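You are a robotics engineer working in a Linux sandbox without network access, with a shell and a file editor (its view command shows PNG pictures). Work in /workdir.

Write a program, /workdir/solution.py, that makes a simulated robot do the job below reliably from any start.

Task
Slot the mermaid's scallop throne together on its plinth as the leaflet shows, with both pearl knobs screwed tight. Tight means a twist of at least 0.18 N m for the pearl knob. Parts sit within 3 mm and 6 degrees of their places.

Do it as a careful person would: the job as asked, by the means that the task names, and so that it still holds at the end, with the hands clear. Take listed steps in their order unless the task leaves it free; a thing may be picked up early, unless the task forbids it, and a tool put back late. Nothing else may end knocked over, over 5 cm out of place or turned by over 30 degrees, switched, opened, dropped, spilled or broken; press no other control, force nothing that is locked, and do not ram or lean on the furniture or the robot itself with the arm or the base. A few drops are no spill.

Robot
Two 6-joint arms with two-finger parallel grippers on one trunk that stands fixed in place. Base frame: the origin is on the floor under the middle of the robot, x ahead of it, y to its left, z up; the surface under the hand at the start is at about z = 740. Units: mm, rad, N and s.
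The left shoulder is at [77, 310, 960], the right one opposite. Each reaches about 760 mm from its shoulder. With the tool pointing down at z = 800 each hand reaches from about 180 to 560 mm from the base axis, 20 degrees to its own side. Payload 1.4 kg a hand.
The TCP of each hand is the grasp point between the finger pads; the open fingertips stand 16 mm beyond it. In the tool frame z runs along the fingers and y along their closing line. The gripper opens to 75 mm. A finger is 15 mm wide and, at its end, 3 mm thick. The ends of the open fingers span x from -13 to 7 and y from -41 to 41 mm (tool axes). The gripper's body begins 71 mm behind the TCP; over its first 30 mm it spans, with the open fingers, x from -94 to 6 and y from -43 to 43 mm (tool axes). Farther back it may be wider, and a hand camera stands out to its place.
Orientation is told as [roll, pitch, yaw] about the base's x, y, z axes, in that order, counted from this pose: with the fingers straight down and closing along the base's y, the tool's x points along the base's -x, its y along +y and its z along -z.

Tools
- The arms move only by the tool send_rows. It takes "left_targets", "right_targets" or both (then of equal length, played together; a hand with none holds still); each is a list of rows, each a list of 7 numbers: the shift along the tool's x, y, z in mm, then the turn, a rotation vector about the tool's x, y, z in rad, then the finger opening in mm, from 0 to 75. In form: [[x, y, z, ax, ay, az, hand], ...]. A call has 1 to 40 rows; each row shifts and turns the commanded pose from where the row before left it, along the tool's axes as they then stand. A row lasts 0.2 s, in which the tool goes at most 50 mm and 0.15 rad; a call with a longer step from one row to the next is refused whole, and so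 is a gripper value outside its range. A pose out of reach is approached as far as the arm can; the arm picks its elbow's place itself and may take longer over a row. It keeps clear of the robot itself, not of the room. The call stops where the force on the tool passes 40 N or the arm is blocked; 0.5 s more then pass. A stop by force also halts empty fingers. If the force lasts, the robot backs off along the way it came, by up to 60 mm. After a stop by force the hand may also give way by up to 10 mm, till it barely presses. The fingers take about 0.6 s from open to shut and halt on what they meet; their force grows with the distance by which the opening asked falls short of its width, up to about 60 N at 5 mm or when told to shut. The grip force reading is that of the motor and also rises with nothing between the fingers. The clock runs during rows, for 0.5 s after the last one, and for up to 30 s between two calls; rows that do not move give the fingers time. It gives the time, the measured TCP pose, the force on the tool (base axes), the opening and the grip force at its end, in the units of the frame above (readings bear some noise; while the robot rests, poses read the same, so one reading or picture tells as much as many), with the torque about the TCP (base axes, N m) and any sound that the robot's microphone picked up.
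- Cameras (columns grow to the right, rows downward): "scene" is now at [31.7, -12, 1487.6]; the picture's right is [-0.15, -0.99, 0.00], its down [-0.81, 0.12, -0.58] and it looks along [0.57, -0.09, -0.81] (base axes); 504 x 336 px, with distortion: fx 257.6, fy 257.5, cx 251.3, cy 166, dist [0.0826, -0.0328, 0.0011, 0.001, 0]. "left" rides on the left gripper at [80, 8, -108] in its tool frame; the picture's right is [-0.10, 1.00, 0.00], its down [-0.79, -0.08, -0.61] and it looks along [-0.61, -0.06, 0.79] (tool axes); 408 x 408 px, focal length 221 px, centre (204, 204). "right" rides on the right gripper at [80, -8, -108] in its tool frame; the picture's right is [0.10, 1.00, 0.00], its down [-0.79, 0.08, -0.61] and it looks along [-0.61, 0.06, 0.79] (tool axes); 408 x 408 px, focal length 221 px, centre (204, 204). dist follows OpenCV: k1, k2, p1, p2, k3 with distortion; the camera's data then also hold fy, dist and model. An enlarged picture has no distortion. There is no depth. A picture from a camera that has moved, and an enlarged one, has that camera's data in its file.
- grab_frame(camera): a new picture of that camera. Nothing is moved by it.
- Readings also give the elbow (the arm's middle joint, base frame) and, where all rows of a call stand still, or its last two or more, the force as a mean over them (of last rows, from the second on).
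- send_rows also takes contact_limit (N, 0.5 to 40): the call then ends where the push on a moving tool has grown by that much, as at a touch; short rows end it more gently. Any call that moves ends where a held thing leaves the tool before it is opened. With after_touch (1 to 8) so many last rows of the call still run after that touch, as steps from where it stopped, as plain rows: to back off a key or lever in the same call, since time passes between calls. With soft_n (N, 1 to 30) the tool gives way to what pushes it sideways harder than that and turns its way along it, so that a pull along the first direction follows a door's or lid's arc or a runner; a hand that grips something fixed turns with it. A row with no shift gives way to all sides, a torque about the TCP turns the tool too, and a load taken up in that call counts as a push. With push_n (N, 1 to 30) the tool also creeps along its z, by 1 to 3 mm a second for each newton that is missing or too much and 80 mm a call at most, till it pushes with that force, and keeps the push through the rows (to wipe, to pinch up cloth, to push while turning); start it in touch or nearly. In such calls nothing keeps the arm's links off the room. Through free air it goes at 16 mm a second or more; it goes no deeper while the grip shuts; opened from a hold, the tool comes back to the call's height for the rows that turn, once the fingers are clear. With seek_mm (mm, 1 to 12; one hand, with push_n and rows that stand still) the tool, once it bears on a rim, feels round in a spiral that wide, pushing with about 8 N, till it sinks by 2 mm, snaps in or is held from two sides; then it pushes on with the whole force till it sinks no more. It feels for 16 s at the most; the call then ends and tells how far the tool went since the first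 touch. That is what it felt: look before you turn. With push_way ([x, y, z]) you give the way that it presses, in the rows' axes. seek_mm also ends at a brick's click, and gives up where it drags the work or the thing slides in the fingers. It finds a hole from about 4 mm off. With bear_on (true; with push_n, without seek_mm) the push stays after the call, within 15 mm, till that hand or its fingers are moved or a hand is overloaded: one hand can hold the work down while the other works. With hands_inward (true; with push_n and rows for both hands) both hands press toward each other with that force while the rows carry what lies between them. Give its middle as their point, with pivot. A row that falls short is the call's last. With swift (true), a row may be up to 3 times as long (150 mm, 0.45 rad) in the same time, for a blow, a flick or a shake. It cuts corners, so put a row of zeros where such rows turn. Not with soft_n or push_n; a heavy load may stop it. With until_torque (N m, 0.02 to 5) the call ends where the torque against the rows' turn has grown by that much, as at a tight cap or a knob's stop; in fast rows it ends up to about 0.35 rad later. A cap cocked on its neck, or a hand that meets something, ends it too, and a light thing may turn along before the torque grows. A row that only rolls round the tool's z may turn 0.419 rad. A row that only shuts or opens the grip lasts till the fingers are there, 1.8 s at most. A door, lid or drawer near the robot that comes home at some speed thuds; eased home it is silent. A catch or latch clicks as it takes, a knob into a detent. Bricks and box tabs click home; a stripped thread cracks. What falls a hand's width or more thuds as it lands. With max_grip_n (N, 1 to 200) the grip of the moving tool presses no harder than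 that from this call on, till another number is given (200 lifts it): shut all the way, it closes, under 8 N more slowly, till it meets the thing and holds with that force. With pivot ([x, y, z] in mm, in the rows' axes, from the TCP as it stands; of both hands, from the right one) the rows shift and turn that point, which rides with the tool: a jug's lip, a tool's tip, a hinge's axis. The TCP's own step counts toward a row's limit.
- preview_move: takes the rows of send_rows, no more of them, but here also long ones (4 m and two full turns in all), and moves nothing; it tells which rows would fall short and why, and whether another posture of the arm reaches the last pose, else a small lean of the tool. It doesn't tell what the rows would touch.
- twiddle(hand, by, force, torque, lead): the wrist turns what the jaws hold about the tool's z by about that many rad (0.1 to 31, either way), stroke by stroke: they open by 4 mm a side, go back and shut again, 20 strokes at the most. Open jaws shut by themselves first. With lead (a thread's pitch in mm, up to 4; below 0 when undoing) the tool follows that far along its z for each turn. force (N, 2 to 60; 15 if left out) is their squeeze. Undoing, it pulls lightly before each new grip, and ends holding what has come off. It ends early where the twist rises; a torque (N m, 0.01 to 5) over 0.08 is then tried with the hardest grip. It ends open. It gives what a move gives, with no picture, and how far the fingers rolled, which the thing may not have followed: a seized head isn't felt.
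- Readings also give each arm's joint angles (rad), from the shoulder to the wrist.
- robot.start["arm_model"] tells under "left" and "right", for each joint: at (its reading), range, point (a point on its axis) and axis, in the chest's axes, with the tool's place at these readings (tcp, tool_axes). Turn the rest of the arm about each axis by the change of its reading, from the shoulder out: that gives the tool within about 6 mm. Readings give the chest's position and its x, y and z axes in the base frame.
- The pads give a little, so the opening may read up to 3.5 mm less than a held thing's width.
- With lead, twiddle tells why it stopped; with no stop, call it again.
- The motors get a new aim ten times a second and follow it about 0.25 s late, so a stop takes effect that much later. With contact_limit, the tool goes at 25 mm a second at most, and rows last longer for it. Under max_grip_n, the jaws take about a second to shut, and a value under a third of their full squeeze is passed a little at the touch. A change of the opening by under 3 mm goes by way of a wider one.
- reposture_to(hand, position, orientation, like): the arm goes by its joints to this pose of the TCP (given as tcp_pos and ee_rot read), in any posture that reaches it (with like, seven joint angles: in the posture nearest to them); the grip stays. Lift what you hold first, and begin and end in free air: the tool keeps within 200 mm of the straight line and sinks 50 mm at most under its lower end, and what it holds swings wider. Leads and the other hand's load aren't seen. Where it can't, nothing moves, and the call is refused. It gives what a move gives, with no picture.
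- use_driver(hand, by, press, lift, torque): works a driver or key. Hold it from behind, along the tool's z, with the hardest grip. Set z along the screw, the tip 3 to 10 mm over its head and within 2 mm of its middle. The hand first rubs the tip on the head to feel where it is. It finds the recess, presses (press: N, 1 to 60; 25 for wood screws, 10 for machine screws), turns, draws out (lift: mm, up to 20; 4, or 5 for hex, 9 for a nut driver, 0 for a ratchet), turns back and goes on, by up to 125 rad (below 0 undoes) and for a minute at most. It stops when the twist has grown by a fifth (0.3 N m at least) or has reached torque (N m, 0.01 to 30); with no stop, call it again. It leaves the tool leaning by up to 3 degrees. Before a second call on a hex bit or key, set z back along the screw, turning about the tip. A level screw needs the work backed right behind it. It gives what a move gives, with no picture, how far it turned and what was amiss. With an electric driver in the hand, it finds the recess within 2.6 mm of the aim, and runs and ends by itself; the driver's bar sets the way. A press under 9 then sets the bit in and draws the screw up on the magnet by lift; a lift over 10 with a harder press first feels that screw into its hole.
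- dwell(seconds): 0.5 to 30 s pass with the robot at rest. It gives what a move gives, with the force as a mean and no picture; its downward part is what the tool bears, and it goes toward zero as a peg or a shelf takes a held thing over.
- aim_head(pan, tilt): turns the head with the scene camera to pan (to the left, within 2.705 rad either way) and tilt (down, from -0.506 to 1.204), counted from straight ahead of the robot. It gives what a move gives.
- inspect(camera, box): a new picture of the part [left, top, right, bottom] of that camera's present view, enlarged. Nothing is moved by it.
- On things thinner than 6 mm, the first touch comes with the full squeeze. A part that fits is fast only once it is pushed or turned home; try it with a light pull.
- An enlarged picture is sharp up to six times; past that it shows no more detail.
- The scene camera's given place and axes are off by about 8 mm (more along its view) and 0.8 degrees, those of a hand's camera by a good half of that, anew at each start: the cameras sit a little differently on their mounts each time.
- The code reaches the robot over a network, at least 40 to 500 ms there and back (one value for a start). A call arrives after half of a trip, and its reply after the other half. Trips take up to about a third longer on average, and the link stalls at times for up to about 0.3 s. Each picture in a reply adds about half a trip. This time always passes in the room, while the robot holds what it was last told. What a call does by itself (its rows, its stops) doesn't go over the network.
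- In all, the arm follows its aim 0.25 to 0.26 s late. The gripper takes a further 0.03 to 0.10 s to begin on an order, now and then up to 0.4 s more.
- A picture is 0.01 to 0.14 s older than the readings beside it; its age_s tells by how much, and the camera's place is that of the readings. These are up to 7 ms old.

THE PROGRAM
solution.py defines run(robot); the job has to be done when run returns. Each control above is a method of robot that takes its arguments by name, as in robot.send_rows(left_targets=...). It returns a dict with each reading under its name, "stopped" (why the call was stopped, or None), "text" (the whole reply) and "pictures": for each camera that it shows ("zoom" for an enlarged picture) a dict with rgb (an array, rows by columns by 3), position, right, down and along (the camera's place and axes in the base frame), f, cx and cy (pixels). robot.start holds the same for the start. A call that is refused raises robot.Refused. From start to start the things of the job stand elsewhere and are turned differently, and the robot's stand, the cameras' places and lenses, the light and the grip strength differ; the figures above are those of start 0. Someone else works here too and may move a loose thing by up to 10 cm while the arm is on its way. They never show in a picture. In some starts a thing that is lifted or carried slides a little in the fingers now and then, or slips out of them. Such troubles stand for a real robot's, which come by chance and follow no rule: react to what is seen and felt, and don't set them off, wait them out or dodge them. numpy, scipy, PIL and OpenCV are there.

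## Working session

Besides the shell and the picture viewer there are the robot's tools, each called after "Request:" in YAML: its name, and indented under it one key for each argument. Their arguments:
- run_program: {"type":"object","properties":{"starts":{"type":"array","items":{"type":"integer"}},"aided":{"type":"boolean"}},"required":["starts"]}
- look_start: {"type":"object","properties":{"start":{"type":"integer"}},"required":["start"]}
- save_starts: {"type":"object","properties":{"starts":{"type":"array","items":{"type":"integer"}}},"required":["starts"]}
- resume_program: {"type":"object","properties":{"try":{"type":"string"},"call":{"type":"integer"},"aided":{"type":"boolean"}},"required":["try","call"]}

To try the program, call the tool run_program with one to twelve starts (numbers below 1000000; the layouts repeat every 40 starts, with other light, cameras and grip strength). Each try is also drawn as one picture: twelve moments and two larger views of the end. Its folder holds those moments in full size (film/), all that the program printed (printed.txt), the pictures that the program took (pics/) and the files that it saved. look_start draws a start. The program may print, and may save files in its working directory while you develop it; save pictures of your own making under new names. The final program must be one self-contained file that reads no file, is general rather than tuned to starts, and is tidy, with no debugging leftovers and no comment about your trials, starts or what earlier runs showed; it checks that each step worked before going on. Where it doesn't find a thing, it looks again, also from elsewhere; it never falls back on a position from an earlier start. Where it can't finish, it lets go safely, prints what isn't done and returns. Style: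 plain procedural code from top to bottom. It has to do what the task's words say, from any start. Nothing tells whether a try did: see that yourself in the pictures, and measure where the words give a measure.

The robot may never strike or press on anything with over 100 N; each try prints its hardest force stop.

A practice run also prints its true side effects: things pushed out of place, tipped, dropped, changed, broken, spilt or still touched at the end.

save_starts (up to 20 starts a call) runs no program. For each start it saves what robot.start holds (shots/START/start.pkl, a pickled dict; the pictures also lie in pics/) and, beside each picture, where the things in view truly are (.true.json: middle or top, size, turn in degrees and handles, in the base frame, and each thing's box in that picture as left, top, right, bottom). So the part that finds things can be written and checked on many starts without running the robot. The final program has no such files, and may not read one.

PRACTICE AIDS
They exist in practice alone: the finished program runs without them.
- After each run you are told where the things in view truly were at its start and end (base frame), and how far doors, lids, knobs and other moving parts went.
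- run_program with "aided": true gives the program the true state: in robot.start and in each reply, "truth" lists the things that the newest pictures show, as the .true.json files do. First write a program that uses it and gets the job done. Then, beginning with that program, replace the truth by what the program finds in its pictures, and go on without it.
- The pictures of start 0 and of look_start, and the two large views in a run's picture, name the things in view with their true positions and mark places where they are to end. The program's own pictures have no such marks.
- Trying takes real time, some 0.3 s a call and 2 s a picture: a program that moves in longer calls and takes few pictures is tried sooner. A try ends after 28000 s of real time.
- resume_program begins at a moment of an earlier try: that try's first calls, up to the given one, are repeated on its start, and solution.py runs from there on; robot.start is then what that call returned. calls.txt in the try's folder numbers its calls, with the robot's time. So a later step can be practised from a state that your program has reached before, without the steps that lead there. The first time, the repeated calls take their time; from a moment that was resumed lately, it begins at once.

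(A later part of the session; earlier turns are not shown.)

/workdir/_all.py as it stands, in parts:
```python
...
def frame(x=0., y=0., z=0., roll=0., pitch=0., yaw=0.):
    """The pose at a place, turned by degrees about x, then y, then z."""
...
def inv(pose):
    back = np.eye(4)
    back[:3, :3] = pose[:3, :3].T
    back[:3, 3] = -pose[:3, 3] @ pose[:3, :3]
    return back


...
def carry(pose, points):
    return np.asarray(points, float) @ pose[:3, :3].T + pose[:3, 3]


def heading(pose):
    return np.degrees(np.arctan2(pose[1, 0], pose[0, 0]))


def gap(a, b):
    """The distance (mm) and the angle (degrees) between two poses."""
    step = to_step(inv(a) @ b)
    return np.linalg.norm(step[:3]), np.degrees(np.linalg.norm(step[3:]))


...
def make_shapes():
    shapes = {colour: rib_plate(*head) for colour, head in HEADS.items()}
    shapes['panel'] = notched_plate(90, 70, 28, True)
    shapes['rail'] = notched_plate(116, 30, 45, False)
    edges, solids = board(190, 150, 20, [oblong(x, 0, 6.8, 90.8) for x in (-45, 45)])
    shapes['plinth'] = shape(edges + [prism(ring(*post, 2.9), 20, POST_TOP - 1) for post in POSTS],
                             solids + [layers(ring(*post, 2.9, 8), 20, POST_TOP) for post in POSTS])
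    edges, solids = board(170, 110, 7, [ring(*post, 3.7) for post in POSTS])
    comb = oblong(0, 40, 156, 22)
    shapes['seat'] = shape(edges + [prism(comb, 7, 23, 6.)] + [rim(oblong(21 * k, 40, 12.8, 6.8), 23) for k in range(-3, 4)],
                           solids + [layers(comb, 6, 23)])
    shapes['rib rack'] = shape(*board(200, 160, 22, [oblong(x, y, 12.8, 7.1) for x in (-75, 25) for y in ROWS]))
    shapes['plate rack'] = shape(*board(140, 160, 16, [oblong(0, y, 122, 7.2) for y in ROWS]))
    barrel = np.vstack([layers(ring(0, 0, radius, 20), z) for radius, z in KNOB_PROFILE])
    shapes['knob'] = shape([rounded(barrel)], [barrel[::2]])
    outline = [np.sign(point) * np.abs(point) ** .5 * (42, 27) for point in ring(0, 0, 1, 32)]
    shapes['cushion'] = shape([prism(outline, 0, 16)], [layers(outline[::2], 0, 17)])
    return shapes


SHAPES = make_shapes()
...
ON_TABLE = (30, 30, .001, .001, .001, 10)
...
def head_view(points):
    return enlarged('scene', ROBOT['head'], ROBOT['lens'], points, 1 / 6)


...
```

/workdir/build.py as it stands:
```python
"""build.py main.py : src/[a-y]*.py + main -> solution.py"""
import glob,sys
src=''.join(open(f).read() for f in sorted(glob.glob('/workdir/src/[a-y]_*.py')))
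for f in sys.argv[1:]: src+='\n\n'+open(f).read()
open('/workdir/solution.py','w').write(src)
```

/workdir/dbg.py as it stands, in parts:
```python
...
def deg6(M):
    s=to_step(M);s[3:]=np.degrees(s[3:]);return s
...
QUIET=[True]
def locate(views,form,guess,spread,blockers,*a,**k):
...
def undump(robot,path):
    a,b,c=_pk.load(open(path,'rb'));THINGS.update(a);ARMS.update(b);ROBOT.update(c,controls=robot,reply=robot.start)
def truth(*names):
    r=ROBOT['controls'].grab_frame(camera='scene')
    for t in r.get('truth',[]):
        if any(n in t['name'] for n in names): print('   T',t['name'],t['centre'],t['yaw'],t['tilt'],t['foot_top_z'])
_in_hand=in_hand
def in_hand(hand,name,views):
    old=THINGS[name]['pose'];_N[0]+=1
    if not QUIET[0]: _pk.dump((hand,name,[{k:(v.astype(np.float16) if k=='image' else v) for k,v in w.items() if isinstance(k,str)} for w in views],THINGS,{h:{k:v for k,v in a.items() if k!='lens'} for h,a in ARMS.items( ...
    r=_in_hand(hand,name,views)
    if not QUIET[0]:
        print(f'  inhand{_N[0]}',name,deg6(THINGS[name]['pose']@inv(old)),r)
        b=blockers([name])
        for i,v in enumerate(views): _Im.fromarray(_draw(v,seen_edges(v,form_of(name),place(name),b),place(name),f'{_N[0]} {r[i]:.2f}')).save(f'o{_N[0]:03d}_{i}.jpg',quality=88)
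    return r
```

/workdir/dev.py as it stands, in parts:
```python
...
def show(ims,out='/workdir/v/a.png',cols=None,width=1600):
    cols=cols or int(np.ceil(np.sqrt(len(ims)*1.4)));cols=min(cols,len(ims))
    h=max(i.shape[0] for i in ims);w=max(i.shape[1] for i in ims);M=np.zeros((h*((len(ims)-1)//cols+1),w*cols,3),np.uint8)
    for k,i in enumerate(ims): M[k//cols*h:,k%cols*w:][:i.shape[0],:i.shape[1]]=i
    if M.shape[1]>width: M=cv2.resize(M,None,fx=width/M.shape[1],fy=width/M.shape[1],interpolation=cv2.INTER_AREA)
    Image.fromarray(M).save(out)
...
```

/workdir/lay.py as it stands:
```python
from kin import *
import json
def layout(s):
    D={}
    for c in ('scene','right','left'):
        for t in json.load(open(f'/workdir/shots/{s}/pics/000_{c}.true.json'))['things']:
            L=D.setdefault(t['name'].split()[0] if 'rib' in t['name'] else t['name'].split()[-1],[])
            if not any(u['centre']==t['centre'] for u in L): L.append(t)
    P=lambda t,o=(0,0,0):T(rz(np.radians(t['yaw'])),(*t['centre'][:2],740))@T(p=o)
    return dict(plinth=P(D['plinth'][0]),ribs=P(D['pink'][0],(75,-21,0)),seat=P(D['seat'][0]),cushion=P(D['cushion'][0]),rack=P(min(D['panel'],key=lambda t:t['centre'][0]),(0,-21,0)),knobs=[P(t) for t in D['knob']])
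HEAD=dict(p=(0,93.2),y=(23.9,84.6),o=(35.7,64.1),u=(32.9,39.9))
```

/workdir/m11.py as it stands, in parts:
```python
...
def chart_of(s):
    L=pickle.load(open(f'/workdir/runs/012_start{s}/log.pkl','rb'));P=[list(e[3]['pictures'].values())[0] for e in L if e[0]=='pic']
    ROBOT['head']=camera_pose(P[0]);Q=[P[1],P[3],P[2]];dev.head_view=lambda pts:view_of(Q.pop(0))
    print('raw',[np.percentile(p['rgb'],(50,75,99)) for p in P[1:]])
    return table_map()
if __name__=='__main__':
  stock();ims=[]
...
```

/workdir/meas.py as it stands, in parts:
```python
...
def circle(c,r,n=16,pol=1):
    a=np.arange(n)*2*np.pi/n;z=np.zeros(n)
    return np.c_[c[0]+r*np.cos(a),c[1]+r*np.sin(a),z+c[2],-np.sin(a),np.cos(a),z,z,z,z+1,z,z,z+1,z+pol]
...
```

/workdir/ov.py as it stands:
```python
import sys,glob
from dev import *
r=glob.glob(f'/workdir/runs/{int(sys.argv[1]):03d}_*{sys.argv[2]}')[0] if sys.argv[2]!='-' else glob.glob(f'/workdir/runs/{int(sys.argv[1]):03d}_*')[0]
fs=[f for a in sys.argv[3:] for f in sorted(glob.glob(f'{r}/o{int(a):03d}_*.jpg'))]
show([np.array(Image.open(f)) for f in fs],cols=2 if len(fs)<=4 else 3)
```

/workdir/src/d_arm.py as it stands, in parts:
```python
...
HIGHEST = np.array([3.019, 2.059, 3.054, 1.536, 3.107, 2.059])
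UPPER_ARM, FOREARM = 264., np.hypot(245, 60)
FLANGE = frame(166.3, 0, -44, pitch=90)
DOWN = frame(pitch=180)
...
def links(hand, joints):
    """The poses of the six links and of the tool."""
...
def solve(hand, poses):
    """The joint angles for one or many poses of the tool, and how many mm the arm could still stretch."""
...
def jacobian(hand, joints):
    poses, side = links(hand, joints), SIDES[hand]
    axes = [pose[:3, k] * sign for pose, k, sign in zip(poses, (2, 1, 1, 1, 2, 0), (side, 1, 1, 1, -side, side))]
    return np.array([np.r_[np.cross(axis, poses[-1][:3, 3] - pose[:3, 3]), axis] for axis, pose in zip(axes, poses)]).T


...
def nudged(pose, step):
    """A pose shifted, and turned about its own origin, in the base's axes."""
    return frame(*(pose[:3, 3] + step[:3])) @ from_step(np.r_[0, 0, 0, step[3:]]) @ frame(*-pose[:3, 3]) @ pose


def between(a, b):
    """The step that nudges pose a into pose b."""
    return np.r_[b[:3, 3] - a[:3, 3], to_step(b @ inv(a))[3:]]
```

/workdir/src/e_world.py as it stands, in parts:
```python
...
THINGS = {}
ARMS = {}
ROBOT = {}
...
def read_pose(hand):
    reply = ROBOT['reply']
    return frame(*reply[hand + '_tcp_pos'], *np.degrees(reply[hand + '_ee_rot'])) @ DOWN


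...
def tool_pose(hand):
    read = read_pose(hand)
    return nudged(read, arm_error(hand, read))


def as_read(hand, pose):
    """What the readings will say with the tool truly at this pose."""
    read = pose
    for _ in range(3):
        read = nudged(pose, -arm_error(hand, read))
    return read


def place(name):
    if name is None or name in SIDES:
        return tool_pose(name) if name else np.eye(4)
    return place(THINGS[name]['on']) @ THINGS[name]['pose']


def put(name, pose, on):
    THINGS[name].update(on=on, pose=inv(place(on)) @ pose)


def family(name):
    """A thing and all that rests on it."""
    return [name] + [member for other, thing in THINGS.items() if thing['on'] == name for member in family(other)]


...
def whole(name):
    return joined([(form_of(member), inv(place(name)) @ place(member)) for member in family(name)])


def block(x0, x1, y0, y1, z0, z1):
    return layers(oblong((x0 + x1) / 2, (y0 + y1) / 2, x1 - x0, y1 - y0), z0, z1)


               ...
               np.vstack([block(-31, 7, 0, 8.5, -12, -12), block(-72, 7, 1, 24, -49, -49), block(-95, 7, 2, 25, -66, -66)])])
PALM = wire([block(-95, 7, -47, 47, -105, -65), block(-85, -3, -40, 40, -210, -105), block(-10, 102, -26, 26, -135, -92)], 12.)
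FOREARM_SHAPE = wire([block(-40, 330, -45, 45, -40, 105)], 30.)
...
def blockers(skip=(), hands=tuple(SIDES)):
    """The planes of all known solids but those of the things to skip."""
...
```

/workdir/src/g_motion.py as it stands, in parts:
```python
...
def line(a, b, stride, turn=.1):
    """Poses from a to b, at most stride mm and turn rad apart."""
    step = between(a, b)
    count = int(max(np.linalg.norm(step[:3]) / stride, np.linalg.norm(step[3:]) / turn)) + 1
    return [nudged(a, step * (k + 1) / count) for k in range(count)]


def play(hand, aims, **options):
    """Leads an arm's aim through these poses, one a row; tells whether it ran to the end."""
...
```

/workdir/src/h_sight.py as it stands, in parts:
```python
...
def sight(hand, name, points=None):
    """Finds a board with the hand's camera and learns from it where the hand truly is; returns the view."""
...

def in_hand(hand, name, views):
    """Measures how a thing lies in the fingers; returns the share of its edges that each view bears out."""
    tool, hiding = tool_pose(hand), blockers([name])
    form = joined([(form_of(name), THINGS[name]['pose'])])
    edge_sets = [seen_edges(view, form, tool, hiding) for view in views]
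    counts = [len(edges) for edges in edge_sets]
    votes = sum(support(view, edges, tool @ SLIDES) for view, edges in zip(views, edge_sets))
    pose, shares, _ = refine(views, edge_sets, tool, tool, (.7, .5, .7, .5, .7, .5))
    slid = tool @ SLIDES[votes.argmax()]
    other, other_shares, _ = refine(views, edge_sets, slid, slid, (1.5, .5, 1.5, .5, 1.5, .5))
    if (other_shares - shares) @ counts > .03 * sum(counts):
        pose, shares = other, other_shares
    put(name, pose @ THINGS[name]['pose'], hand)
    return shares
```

View /workdir/v/a.png

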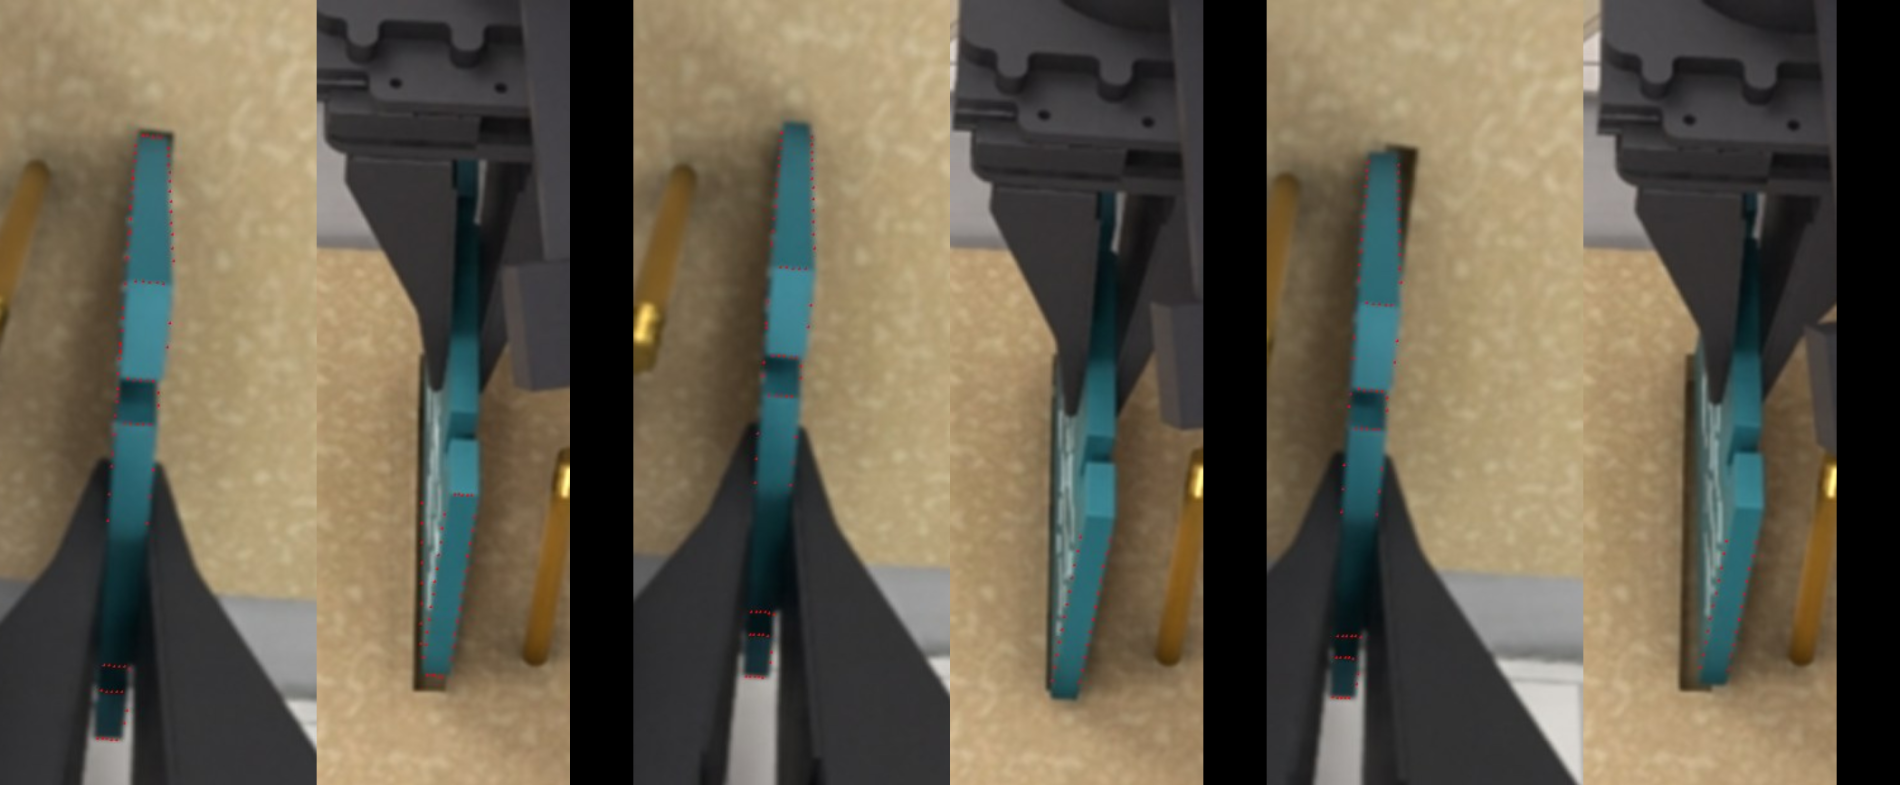

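```bash
cd /workdir; python3 - <<'E'
s=open('src/h_sight.py').read()
s=s.replace('''def in_hand(hand, name, views):''','''def in_hand(hand, name, views, target=None):''').replace("tool_pose(hand), blockers([name])","tool_pose(hand), blockers([name, target])")
open('src/h_sight.py','w').write(s)
s=open('dbg.py').read()
s=s.replace("def in_hand(hand,name,views):","def in_hand(hand,name,views,target=None):").replace("_in_hand(hand,name,views)","_in_hand(hand,name,views,target)").replace("b=blockers([name])","b=blockers([name,target])")
open('dbg.py','w').write(s)
s=open('src/e_world.py').read()
s=s.replace("block(-10, 102, -26, 26, -135, -92)], 12.)","block(-10, 75, -14, 14, -135, -112),\n             block(66, 102, -24, 24, -134, -96)], 12.)")
open('src/e_world.py','w').write(s)
s=open('src/g_motion.py').read()
s+='''

def pressing(hand, aim, force, point):
    """The aim that makes the soft joints press with this force (N) at a point, while the tool stays where it is."""
    joints = solve(hand, aim)[0]
    wrench = np.r_[force, np.cross(point - aim[:3, 3], force)] / 1000
    return links(hand, joints + jacobian(hand, joints).T @ wrench / STIFFNESS)[-1]


def flexed(hand, aim, pitch, sway):
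    """An aim with the wrist's two joints turned a little (rad)."""
    return links(hand, solve(hand, aim)[0] + (0, 0, 0, pitch, sway, 0))[-1]
'''
open('src/g_motion.py','w').write(s)
s=open('src/d_arm.py').read()
s=s.replace("UPPER_ARM, FOREARM =","STIFFNESS = np.array([80, 80, 80, 10, 10, 10])\nUPPER_ARM, FOREARM =")
open('src/d_arm.py','w').write(s)
E
cat > x2.py <<'E'
UP=lambda z:frame(z=z)
def gauge(h,name,target,pts):
    QUIET[0]=True
    v2=head_view(pts)
    put(target,locate([v2],whole(target),place(target),ON_TABLE,[blockers(family(target))],5)[0],None)
    v1=sight(h,target,pts)
    QUIET[0]=False
    in_hand(h,name,[v1,v2],target)
def run(robot):
    undump(robot,'/workdir/runs/013_start0/state_hover.pkl')
    h='right';name='panel 1';S=ROBOT['S'];ARMS[h]['aim']=read_pose(h)
    G=frame(0,0,67)@DOWN
    if gap(inv(G),THINGS[name]['pose'])[1]>90: G=frame(yaw=180)@G
    THINGS[name]['pose']=inv(G)
    def say(t): print(t,ROBOT['reply']['time_s'],round(_tm.time()-_T0),deg6(inv(S)@place(name)),'F',ROBOT['reply'][h+'_wrist_force'])
    def look(): gauge(h,name,'plinth',carry(S,block(-70,70,-50,50,-5,85)));say('look')
    B=[np.zeros(6)]
    def A(P,f=(0,0,0)):
        a=nudged(as_read(h,P@inv(THINGS[name]['pose'])),B[0])
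        return pressing(h,a,S[:3,:3]@f,P[:3,3])
    def to(P,stride=6,f=(0,0,0),turn=.1): play(h,line(ARMS[h]['aim'],A(P,f),stride,turn))
    def rebias(): B[0]=between(read_pose(h),ARMS[h]['aim'])
    def shake(): return [flexed(h,ARMS[h]['aim'],.022*r*np.cos(a),.016*r*np.sin(a)) for r,a in zip(np.linspace(1,0,10),np.arange(10)*np.pi/2)]
    to(S@frame(z=14));play(h,shake());look();rebias();to(S@frame(z=5));play(h,shake());look();rebias();print(B[0])
    offs=((1,1),(-1,-1),(1.2,-1.2),(-1.2,1.2))
    for dx,dy in offs:
        to(S@frame(dx,dy,16));to(S@frame(dx,dy,3));say(f'wiggle {dx} {dy}')
        rows=[]
        for k in range(40):
            r=max(0,3+k*.12-1.5);a=k*np.pi/3
            rows.append(flexed(h,A(S@frame(dx,dy,2-k*.15)),(.007+r/310)*np.cos(a),(.003+r/240)*np.sin(a)))
        play(h,rows);say('  a');to(S@frame(dx,dy,-12),3);say('  b')
    for dx,dy in offs:
        sx=sy=1
        tilt=lambda x,y,z,k=1:S@frame(sx*45.4+x,sy*3.4+y,z)@frame(pitch=3*sx*k,roll=-8*sy*k)@frame(-45*sx,-3*sy)
        to(S@frame(dx,dy,16));to(tilt(dx-2.5,dy-2.5,16));to(tilt(dx-2.5,dy-2.5,4));rebias();to(tilt(dx-2.5,dy-2.5,2));say(f'tilt {dx} {dy}')
        to(tilt(dx-2.5,dy-2.5,-1),2,(0,0,-1.5));say('  down')
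        to(tilt(dx,dy,-3),4,(0,2,-1.5));say('  y')
        to(tilt(dx,dy,-5,.8),4,(2,1.5,-1.5));say('  x')
        to(tilt(dx,dy,-8,0),4,(1,1,-2),.04);say('  straight')
        to(S@frame(dx,dy,-14),3,(0,0,-2));say('  home')
    look()
    truth('panel','plinth')
E
python3 build.py dbg.py x2.py; python3 -c "import solution"
```

```text
(no output)
```

Request:
resume_program:
  try: "013_start0"
  call: 18
  aided: true

```text
start 0: the program ran to its end; ended at 150 s after 63 calls; force stops 0; side effects: th side is still touched; picture: runs/015_start0/film.png
truly, at the start (base frame, mm): throne plinth middle [508.0, -123.0, 789.0], turned -102.0 degrees; teal side panel middle [441.0, -441.0, 783.0], turned -110.0 degrees; blue cross rail middle [362.0, -412.0, 763.0], turned -110.0 degrees; teal side panel middle [480.0, -456.0, 783.0], turned -110.0 degrees; blue cross rail middle [401.0, -427.0, 763.0], turned -110.0 degrees; throne seat middle [426.0, -270.0, 751.0], turned -26.0 degrees; pink shell rib middle [580.0, 255.0, 808.0], turned -99.0 degrees; yellow shell rib middle [603.0, 131.0, 803.0], turned -99.0 degrees; yellow shell rib middle [479.0, 151.0, 803.0], turned -99.0 degrees; orange shell rib middle [535.0, 240.0, 792.0], turned -99.0 degrees; orange shell rib middle [618.0, 227.0, 792.0], turned -99.0 degrees; purple shell rib middle [562.0, 138.0, 780.0], turned -99.0 degrees; purple shell rib middle [494.0, 250.0, 780.0], turned -99.0 degrees; red velvet cushion middle [592.0, 18.0, 749.0], turned -7.0 degrees; pearl knob middle [422.0, 21.0, 752.0], turned 107.0 degrees; pearl knob middle [319.0, -160.0, 752.0], turned 179.0 degrees
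truly, at the end (base frame, mm): throne plinth middle [508.0, -123.0, 789.0], turned -102.0 degrees; teal side panel middle [499.0, -167.0, 793.0], turned 168.0 degrees; throne seat middle [426.0, -270.0, 751.0], turned -26.0 degrees; pink shell rib middle [580.0, 255.0, 808.0], turned -99.0 degrees; yellow shell rib middle [603.0, 131.0, 803.0], turned -99.0 degrees; yellow shell rib middle [479.0, 151.0, 803.0], turned -99.0 degrees; orange shell rib middle [535.0, 240.0, 792.0], turned -99.0 degrees; orange shell rib middle [618.0, 227.0, 792.0], turned -99.0 degrees; purple shell rib middle [562.0, 138.0, 780.0], turned -99.0 degrees; purple shell rib middle [494.0, 250.0, 780.0], turned -99.0 degrees; red velvet cushion middle [592.0, 18.0, 749.0], turned -7.0 degrees; pearl knob middle [422.0, 21.0, 752.0], turned 107.0 degrees; pearl knob middle [319.0, -160.0, 752.0], turned 179.0 degrees; throne leaflet middle [722.0, -223.0, 873.0], turned -103.0 degrees; panel rack middle [421.0, -434.0, 748.0], turned -110.0 degrees; rib rack middle [548.0, 184.0, 751.0], turned -99.0 degrees
[-0.5, 0.1, -0.1]
  a 83.9 72 [-1.52 -2.42 -3.86 -0.02  0.69  0.19] F [4.9, 1.2, 0.8]
  b 85.3 75 [-0.82 -1.7  -4.59 -0.02  0.68  0.13] F [-0.6, 0.1, 1.5]
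wiggle -1.2 1.2 88.1 80 [-1.64  0.53  7.73 -0.01  0.39  0.02] F [-0.3, 0.3, 0.5]
  a 97.0 94 [ 3.07 -0.18  4.62 -0.28 -0.31  0.44] F [-2.9, -1.0, 1.1]
  b 98.4 97 [ 3.    0.45  4.71 -0.17 -0.14  0.26] F [2.4, 0.4, 5.6]
tilt 1 1 102.8 104 [-0.79 -1.59  6.21 -7.98  2.99  0.21] F [1.2, -0.1, 1.0]
  down 104.4 107 [ 1.02 -1.    0.3  -7.98  2.75  0.14] F [-1.0, 0.2, 0.3]
  y 106.0 109 [ 0.5   2.18 -1.64 -7.7   3.16 -0.19] F [-0.4, 1.1, -0.3]
  x 107.9 112 [ 3.42 -0.02 -2.37 -7.23  2.07  0.08] F [-2.8, -0.2, 0.1]
  straight 109.5 114 [ 1.69  1.04 -5.12 -0.81 -0.01 -0.07] F [-1.8, -1.2, 2.4]
  home 111.2 116 [-0.21 -1.02 -5.27 -0.98  0.39  0.16] F [1.7, 0.4, 4.5]
tilt -1 -1 115.8 122 [-3.08 -4.98  6.43 -8.33  3.21  0.3 ] F [0.9, 0.2, 3.5]
  down 117.4 124 [-2.91 -4.62  6.21 -8.61  3.32  0.15] F [-1.0, 0.1, 3.0]
  y 119.0 126 [-3.19  0.73  6.06 -8.27  3.68 -0.02] F [2.9, 0.7, 4.8]
  x 120.6 128 [ 2.94  0.44 -2.65 -7.11  1.41 -0.02] F [-1.4, -0.4, 0.3]
  straight 122.2 130 [ 1.38  0.5  -5.42 -0.51 -0.28  0.04] F [-2.9, -0.9, 1.4]
  home 123.8 132 [-0.53 -1.03 -5.78 -0.75  0.11 -0.02] F [-2.8, -0.8, 5.1]
tilt 1.2 -1.2 128.4 138 [-0.6  -2.01  6.05 -8.21  2.93 -0.01] F [-0.6, 0.1, 0.8]
  down 130.0 139 [-0.33 -2.25  5.86 -8.21  3.04 -0.  ] F [1.8, 0.0, 4.8]
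  y 131.6 141 [ 0.47  2.62 -0.89 -7.87  3.16 -0.29] F [-4.0, 1.5, 1.1]
  x 133.2 143 [ 3.3   0.8  -2.57 -6.83  1.86 -0.24] F [0.3, 0.3, 1.8]
  straight 134.9 145 [ 1.69  0.52 -5.42 -0.81 -0.02 -0.24] F [-1.1, -0.2, 1.7]
  home 136.5 147 [-0.24 -1.25 -5.58 -0.82  0.38 -0.24] F [1.5, 0.0, 6.3]
tilt -1.2 1.2 141.1 152 [-1.77 -0.93  2.77 -8.09  2.76  0.2 ] F [0.0, 0.2, -0.5]
  down 142.7 154 [-2.75 -0.93 -0.6  -8.21  3.09  0.17] F [1.8, 1.3, 1.4]
  y 144.3 156 [-2.67  2.14 -1.1  -8.04  3.55  0.14] F [-1.6, 1.0, 0.4]
  x 145.9 157 [ 0.01  1.01 -0.79 -7.18  2.64  0.22] F [1.6, 1.3, 3.2]
  straight 147.5 160 [-1.91  1.3   0.82 -0.58  0.92  0.32] F [-5.1, -1.0, 6.4]
  home 149.1 162 [-3.63 -0.01  0.85 -0.41  1.04  0.31] F [-3.4, -0.9, 5.5]
  inhand3 panel 1 [ 0.83 -0.05  4.38 -0.2  -1.56  0.03] [0.81 0.81]
look 149.1 166 [-4.69  0.22 -2.39 -0.66  2.62  0.28] F [-3.4, -0.9, 5.5]
   T throne plinth [508.0, -123.0, 789.0] -102.0 0 [740.0, 837.0]
   T teal side panel [499.0, -167.0, 793.0] 168.0 3 [756.0, 830.0]
   T panel rack [421.0, -434.0, 748.0] -110.0 0 [740.0, 756.0]
```

```bash
cd /workdir; head -40 runs/015_start0/printed.txt
```

```text
  inhand1 panel 1 [ 0.17 -0.1  -1.04  0.29  0.8   0.12] [0.82 0.88]
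look 41.1 8 [ 0.39  0.57  8.44  0.58 -1.19 -0.24] F [1.4, 0.4, -0.7]
  inhand2 panel 1 [-0.04 -0.11  0.07 -0.22 -0.03  0.02] [0.83 0.89]
look 45.6 16 [-3.25 -2.38  9.73 -0.7   0.67  0.03] F [-3.6, -0.8, -0.1]
[-1.78 -0.64  1.82 -0.    0.    0.  ]
wiggle 1 1 48.9 19 [ 1.26 -0.34  4.74 -0.41  0.13  0.03] F [3.7, 0.6, 1.0]
  a 57.8 30 [ 0.05 -0.93  0.19 -0.41  0.41  0.14] F [5.8, 0.8, 2.8]
  b 59.2 32 [ 0.54 -0.1  -0.44 -0.3   0.41  0.26] F [2.5, 0.0, 4.4]
wiggle -1 -1 62.0 36 [-1.91 -1.47  8.78 -0.29  0.39  0.19] F [0.4, 0.4, -0.4]
  a 70.9 51 [-3.98 -2.3  -0.86 -0.13  0.77  0.19] F [5.4, 0.9, 1.7]
  b 72.3 54 [-2.2  -0.29 -6.41  0.1   0.53  0.13] F [-0.9, 0.1, -0.4]
wiggle 1.2 -1.2 75.2 59 [ 2.66  1.14  2.46  0.4  -0.25  0.08] F [-0.5, 0.1, -0.1]
  a 83.9 72 [-1.52 -2.42 -3.86 -0.02  0.69  0.19] F [4.9, 1.2, 0.8]
  b 85.3 75 [-0.82 -1.7  -4.59 -0.02  0.68  0.13] F [-0.6, 0.1, 1.5]
wiggle -1.2 1.2 88.1 80 [-1.64  0.53  7.73 -0.01  0.39  0.02] F [-0.3, 0.3, 0.5]
  a 97.0 94 [ 3.07 -0.18  4.62 -0.28 -0.31  0.44] F [-2.9, -1.0, 1.1]
  b 98.4 97 [ 3.    0.45  4.71 -0.17 -0.14  0.26] F [2.4, 0.4, 5.6]
tilt 1 1 102.8 104 [-0.79 -1.59  6.21 -7.98  2.99  0.21] F [1.2, -0.1, 1.0]
  down 104.4 107 [ 1.02 -1.    0.3  -7.98  2.75  0.14] F [-1.0, 0.2, 0.3]
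  y 106.0 109 [ 0.5   2.18 -1.64 -7.7   3.16 -0.19] F [-0.4, 1.1, -0.3]
  x 107.9 112 [ 3.42 -0.02 -2.37 -7.23  2.07  0.08] F [-2.8, -0.2, 0.1]
  straight 109.5 114 [ 1.69  1.04 -5.12 -0.81 -0.01 -0.07] F [-1.8, -1.2, 2.4]
  home 111.2 116 [-0.21 -1.02 -5.27 -0.98  0.39  0.16] F [1.7, 0.4, 4.5]
tilt -1 -1 115.8 122 [-3.08 -4.98  6.43 -8.33  3.21  0.3 ] F [0.9, 0.2, 3.5]
  down 117.4 124 [-2.91 -4.62  6.21 -8.61  3.32  0.15] F [-1.0, 0.1, 3.0]
  y 119.0 126 [-3.19  0.73  6.06 -8.27  3.68 -0.02] F [2.9, 0.7, 4.8]
  x 120.6 128 [ 2.94  0.44 -2.65 -7.11  1.41 -0.02] F [-1.4, -0.4, 0.3]
  straight 122.2 130 [ 1.38  0.5  -5.42 -0.51 -0.28  0.04] F [-2.9, -0.9, 1.4]
  home 123.8 132 [-0.53 -1.03 -5.78 -0.75  0.11 -0.02] F [-2.8, -0.8, 5.1]
tilt 1.2 -1.2 128.4 138 [-0.6  -2.01  6.05 -8.21  2.93 -0.01] F [-0.6, 0.1, 0.8]
  down 130.0 139 [-0.33 -2.25  5.86 -8.21  3.04 -0.  ] F [1.8, 0.0, 4.8]
  y 131.6 141 [ 0.47  2.62 -0.89 -7.87  3.16 -0.29] F [-4.0, 1.5, 1.1]
  x 133.2 143 [ 3.3   0.8  -2.57 -6.83  1.86 -0.24] F [0.3, 0.3, 1.8]
  straight 134.9 145 [ 1.69  0.52 -5.42 -0.81 -0.02 -0.24] F [-1.1, -0.2, 1.7]
  home 136.5 147 [-0.24 -1.25 -5.58 -0.82  0.38 -0.24] F [1.5, 0.0, 6.3]
tilt -1.2 1.2 141.1 152 [-1.77 -0.93  2.77 -8.09  2.76  0.2 ] F [0.0, 0.2, -0.5]
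  down 142.7 154 [-2.75 -0.93 -0.6  -8.21  3.09  0.17] F [1.8, 1.3, 1.4]
  y 144.3 156 [-2.67  2.14 -1.1  -8.04  3.55  0.14] F [-1.6, 1.0, 0.4]
  x 145.9 157 [ 0.01  1.01 -0.79 -7.18  2.64  0.22] F [1.6, 1.3, 3.2]
  straight 147.5 160 [-1.91  1.3   0.82 -0.58  0.92  0.32] F [-5.1, -1.0, 6.4]
```

```bash
cd /workdir; ls -ld --time-style=full-iso runs/012_start*/{calls.txt,log.pkl,pics/000_left.png} | awk '{print $7,$9}' | sort; nproc; cat runs/015_start0/calls.txt | tail -3
```

```text
00:00:00.000000000 runs/012_start0/calls.txt
00:00:00.000000000 runs/012_start0/pics/000_left.png
00:00:00.000000000 runs/012_start1/calls.txt
00:00:00.000000000 runs/012_start1/pics/000_left.png
00:00:00.000000000 runs/012_start2/calls.txt
00:00:00.000000000 runs/012_start2/pics/000_left.png
00:00:00.000000000 runs/012_start3/calls.txt
00:00:00.000000000 runs/012_start3/pics/000_left.png
00:00:00.000000000 runs/012_start4/calls.txt
00:00:00.000000000 runs/012_start4/pics/000_left.png
00:00:00.000000000 runs/012_start5/calls.txt
00:00:00.000000000 runs/012_start5/pics/000_left.png
00:00:00.000000000 runs/012_start6/calls.txt
00:00:00.000000000 runs/012_start6/pics/000_left.png
00:00:00.000000000 runs/012_start7/calls.txt
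00:00:00.000000000 runs/012_start7/pics/000_left.png
00:00:00.000000000 runs/012_start8/calls.txt
00:00:00.000000000 runs/012_start8/pics/000_left.png
00:00:00.000000000 runs/012_start9/calls.txt
00:00:00.000000000 runs/012_start9/pics/000_left.png
18:43:12.134702863 runs/012_start0/log.pkl
18:43:12.739160598 runs/012_start1/log.pkl
18:43:12.872046219 runs/012_start5/log.pkl
18:43:14.345355619 runs/012_start6/log.pkl
18:43:27.754703401 runs/012_start4/log.pkl
18:43:29.834703473 runs/012_start8/log.pkl
18:43:29.959550315 runs/012_start3/log.pkl
18:43:30.576306747 runs/012_start7/log.pkl
18:43:45.820321980 runs/012_start9/log.pkl
18:43:46.231133588 runs/012_start2/log.pkl
2
79 149.2 s inspect
80 149.6 s inspect
81 150.3 s grab_frame
```

```bash
cd /workdir; cat > m12.py <<'E'
from dev import *
import lay
def top(L,extra=(),txt=''):
    im=np.full((300,560,3),235,np.uint8);k=.5
    P=lambda p:np.c_[(450-p[:,1])*k,(730-p[:,0])*k].round().astype(np.int32)
    for y in(300,-300): cv2.circle(im,tuple(P(np.array([[60,y]]))[0].tolist()),int(500*k),(200,200,255),1)
    for n,M,c in [('plinth',L['plinth'],(200,160,0)),('seat',L['seat'],(90,90,90)),('rib rack',L['ribs'],(150,80,20)),('plate rack',L['rack'],(0,120,120)),('cushion',L['cushion'],(200,0,40))]+[('knob',K,(0,0,0)) for K in L['knobs']]+list(extra):
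        for s in SHAPES[n]['solids']: cv2.polylines(im,[cv2.convexHull(P(carry(M,s)))],True,c,1)
    cv2.putText(im,txt,(3,290),0,.6,(0,0,0),1)
    return im
if __name__=='__main__':
    ims=[]
    for s in range(20):
        L=lay.layout(s);ims.append(top(L,txt=str(s)))
        f=lambda M:'(%d,%d,%d)'%(*M[:2,3],heading(M))
        print(s,*[n+f(L[n]) for n in('plinth','seat','ribs','rack','cushion')],[K[:2,3].astype(int).tolist() for K in L['knobs']])
    show(ims,cols=4,width=2000)
E
python3 m12.py
```

```text
0 plinth(508,-123,-102) seat(426,-270,-26) ribs(547,184,-99) rack(421,-433,-110) cushion(592,18,-7) [[422, 21], [319, -160]]
1 plinth(476,-107,-104) seat(436,-265,-9) ribs(512,219,-99) rack(424,-404,-89) cushion(556,55,-13) [[328, -7], [400, 29]]
2 plinth(522,-169,-95) seat(506,-336,-9) ribs(582,148,-99) rack(451,-474,-110) cushion(626,-17,-9) [[411, 75], [428, -35]]
3 plinth(395,-82,-99) seat(368,-256,-5) ribs(446,214,-105) rack(374,-402,-91) cushion(486,53,-7) [[221, -136], [576, 116]]
4 plinth(507,-135,-85) seat(471,-300,-9) ribs(547,184,-99) rack(434,-442,-88) cushion(592,18,-7) [[423, 18], [459, 50]]
5 plinth(504,-140,-107) seat(471,-300,-9) ribs(547,184,-99) rack(409,-439,-116) cushion(592,18,-7) [[437, 20], [356, -2]]
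6 plinth(431,-124,-114) seat(400,-300,-9) ribs(476,184,-99) rack(356,-445,-103) cushion(521,18,-7) [[327, 84], [280, -42]]
7 plinth(455,-92,-107) seat(435,-265,-9) ribs(512,219,-99) rack(372,-410,-108) cushion(557,53,-7) [[343, 6], [372, 130]]
8 plinth(469,-224,-84) seat(432,-393,-8) ribs(511,76,-117) rack(394,-531,-98) cushion(557,-88,-7) [[360, -115], [310, -324]]
9 plinth(474,-89,-99) seat(419,-267,-13) ribs(512,219,-99) rack(495,-422,-110) cushion(519,64,-43) [[311, -175], [312, 43]]
10 plinth(396,-95,-89) seat(358,-261,1) ribs(441,219,-99) rack(431,-414,-109) cushion(486,53,-7) [[251, 0], [305, 75]]
11 plinth(474,-89,-99) seat(435,-265,-9) ribs(512,219,-99) rack(431,-413,-101) cushion(571,54,2) [[318, -166], [347, 50]]
12 plinth(467,-82,-102) seat(411,-229,-11) ribs(512,219,-99) rack(480,-402,-99) cushion(565,60,-29) [[314, 43], [304, -31]]
13 plinth(460,-87,-103) seat(429,-249,-23) ribs(512,219,-99) rack(499,-435,-91) cushion(327,24,68) [[411, 79], [339, 148]]
14 plinth(512,-143,-101) seat(471,-300,-9) ribs(547,184,-99) rack(409,-445,-108) cushion(621,22,-19) [[426, 72], [362, -27]]
15 plinth(480,-132,-101) seat(474,-294,-4) ribs(552,178,-103) rack(455,-445,-105) cushion(592,18,-7) [[381, -18], [447, 46]]
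16 plinth(388,-87,-101) seat(333,-238,-18) ribs(441,219,-99) rack(313,-389,-95) cushion(448,70,-38) [[298, 122], [276, 41]]
17 plinth(367,-53,-99) seat(279,-213,-3) ribs(406,254,-99) rack(371,-384,-114) cushion(451,89,-7) [[236, 56], [193, -111]]
18 plinth(432,-196,-95) seat(369,-348,-6) ribs(476,113,-99) rack(424,-522,-106) cushion(521,-53,-7) [[307, -34], [262, -262]]
19 plinth(502,-134,-113) seat(464,-299,-24) ribs(547,184,-99) rack(472,-449,-97) cushion(592,18,-7) [[386, 17], [380, 93]]
```

View /workdir/v/a.png

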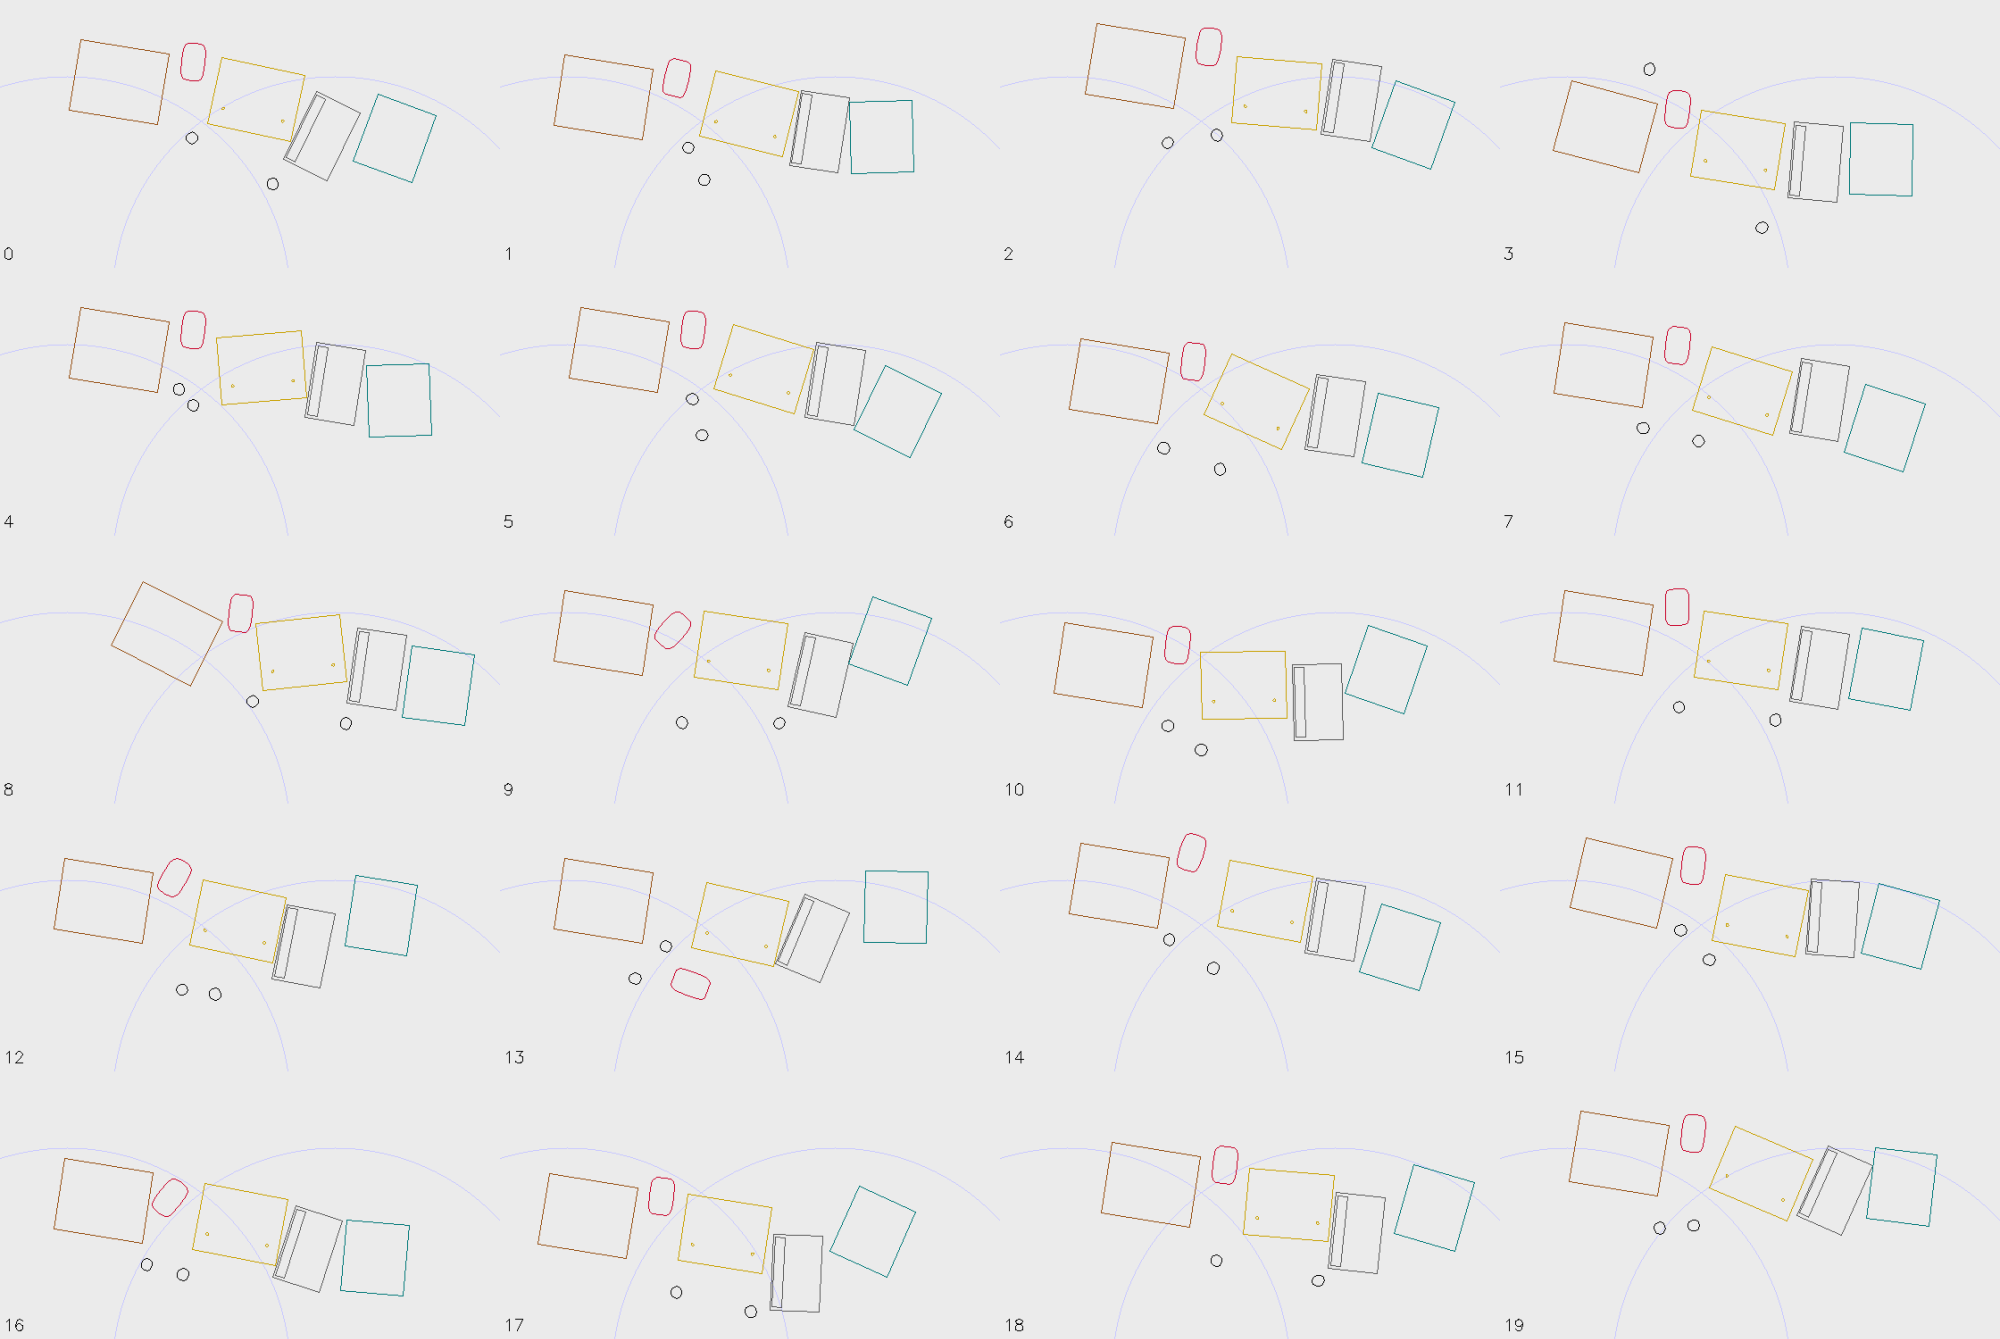

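```bash
cd /workdir; cat > m13.py <<'E'
from m11 import *
ims=[]
for s in (0,2,3,8):
    v=chart_of(s);ims.append((v['image']*1.2).clip(0,255).astype(np.uint8))
show(ims,cols=2,width=1640)
ims=[np.array(Image.open(f).convert('RGB')) for f in ['runs/008_start17/pics/141_zoom.png','runs/008_start17/pics/133_zoom.png']]
a=np.array(Image.open('runs/014_start0/o002_1.jpg'));ims.append(cv2.resize(a[300:500,540:740],(408,408),interpolation=cv2.INTER_CUBIC))
a=np.array(Image.open('runs/014_start0/o002_0.jpg'));ims.append(cv2.resize(a[220:420,150:350],(408,408),interpolation=cv2.INTER_CUBIC))
show(ims,'v/b.png',cols=4)
E
python3 m13.py >/dev/null
```

```text
(no output)
```

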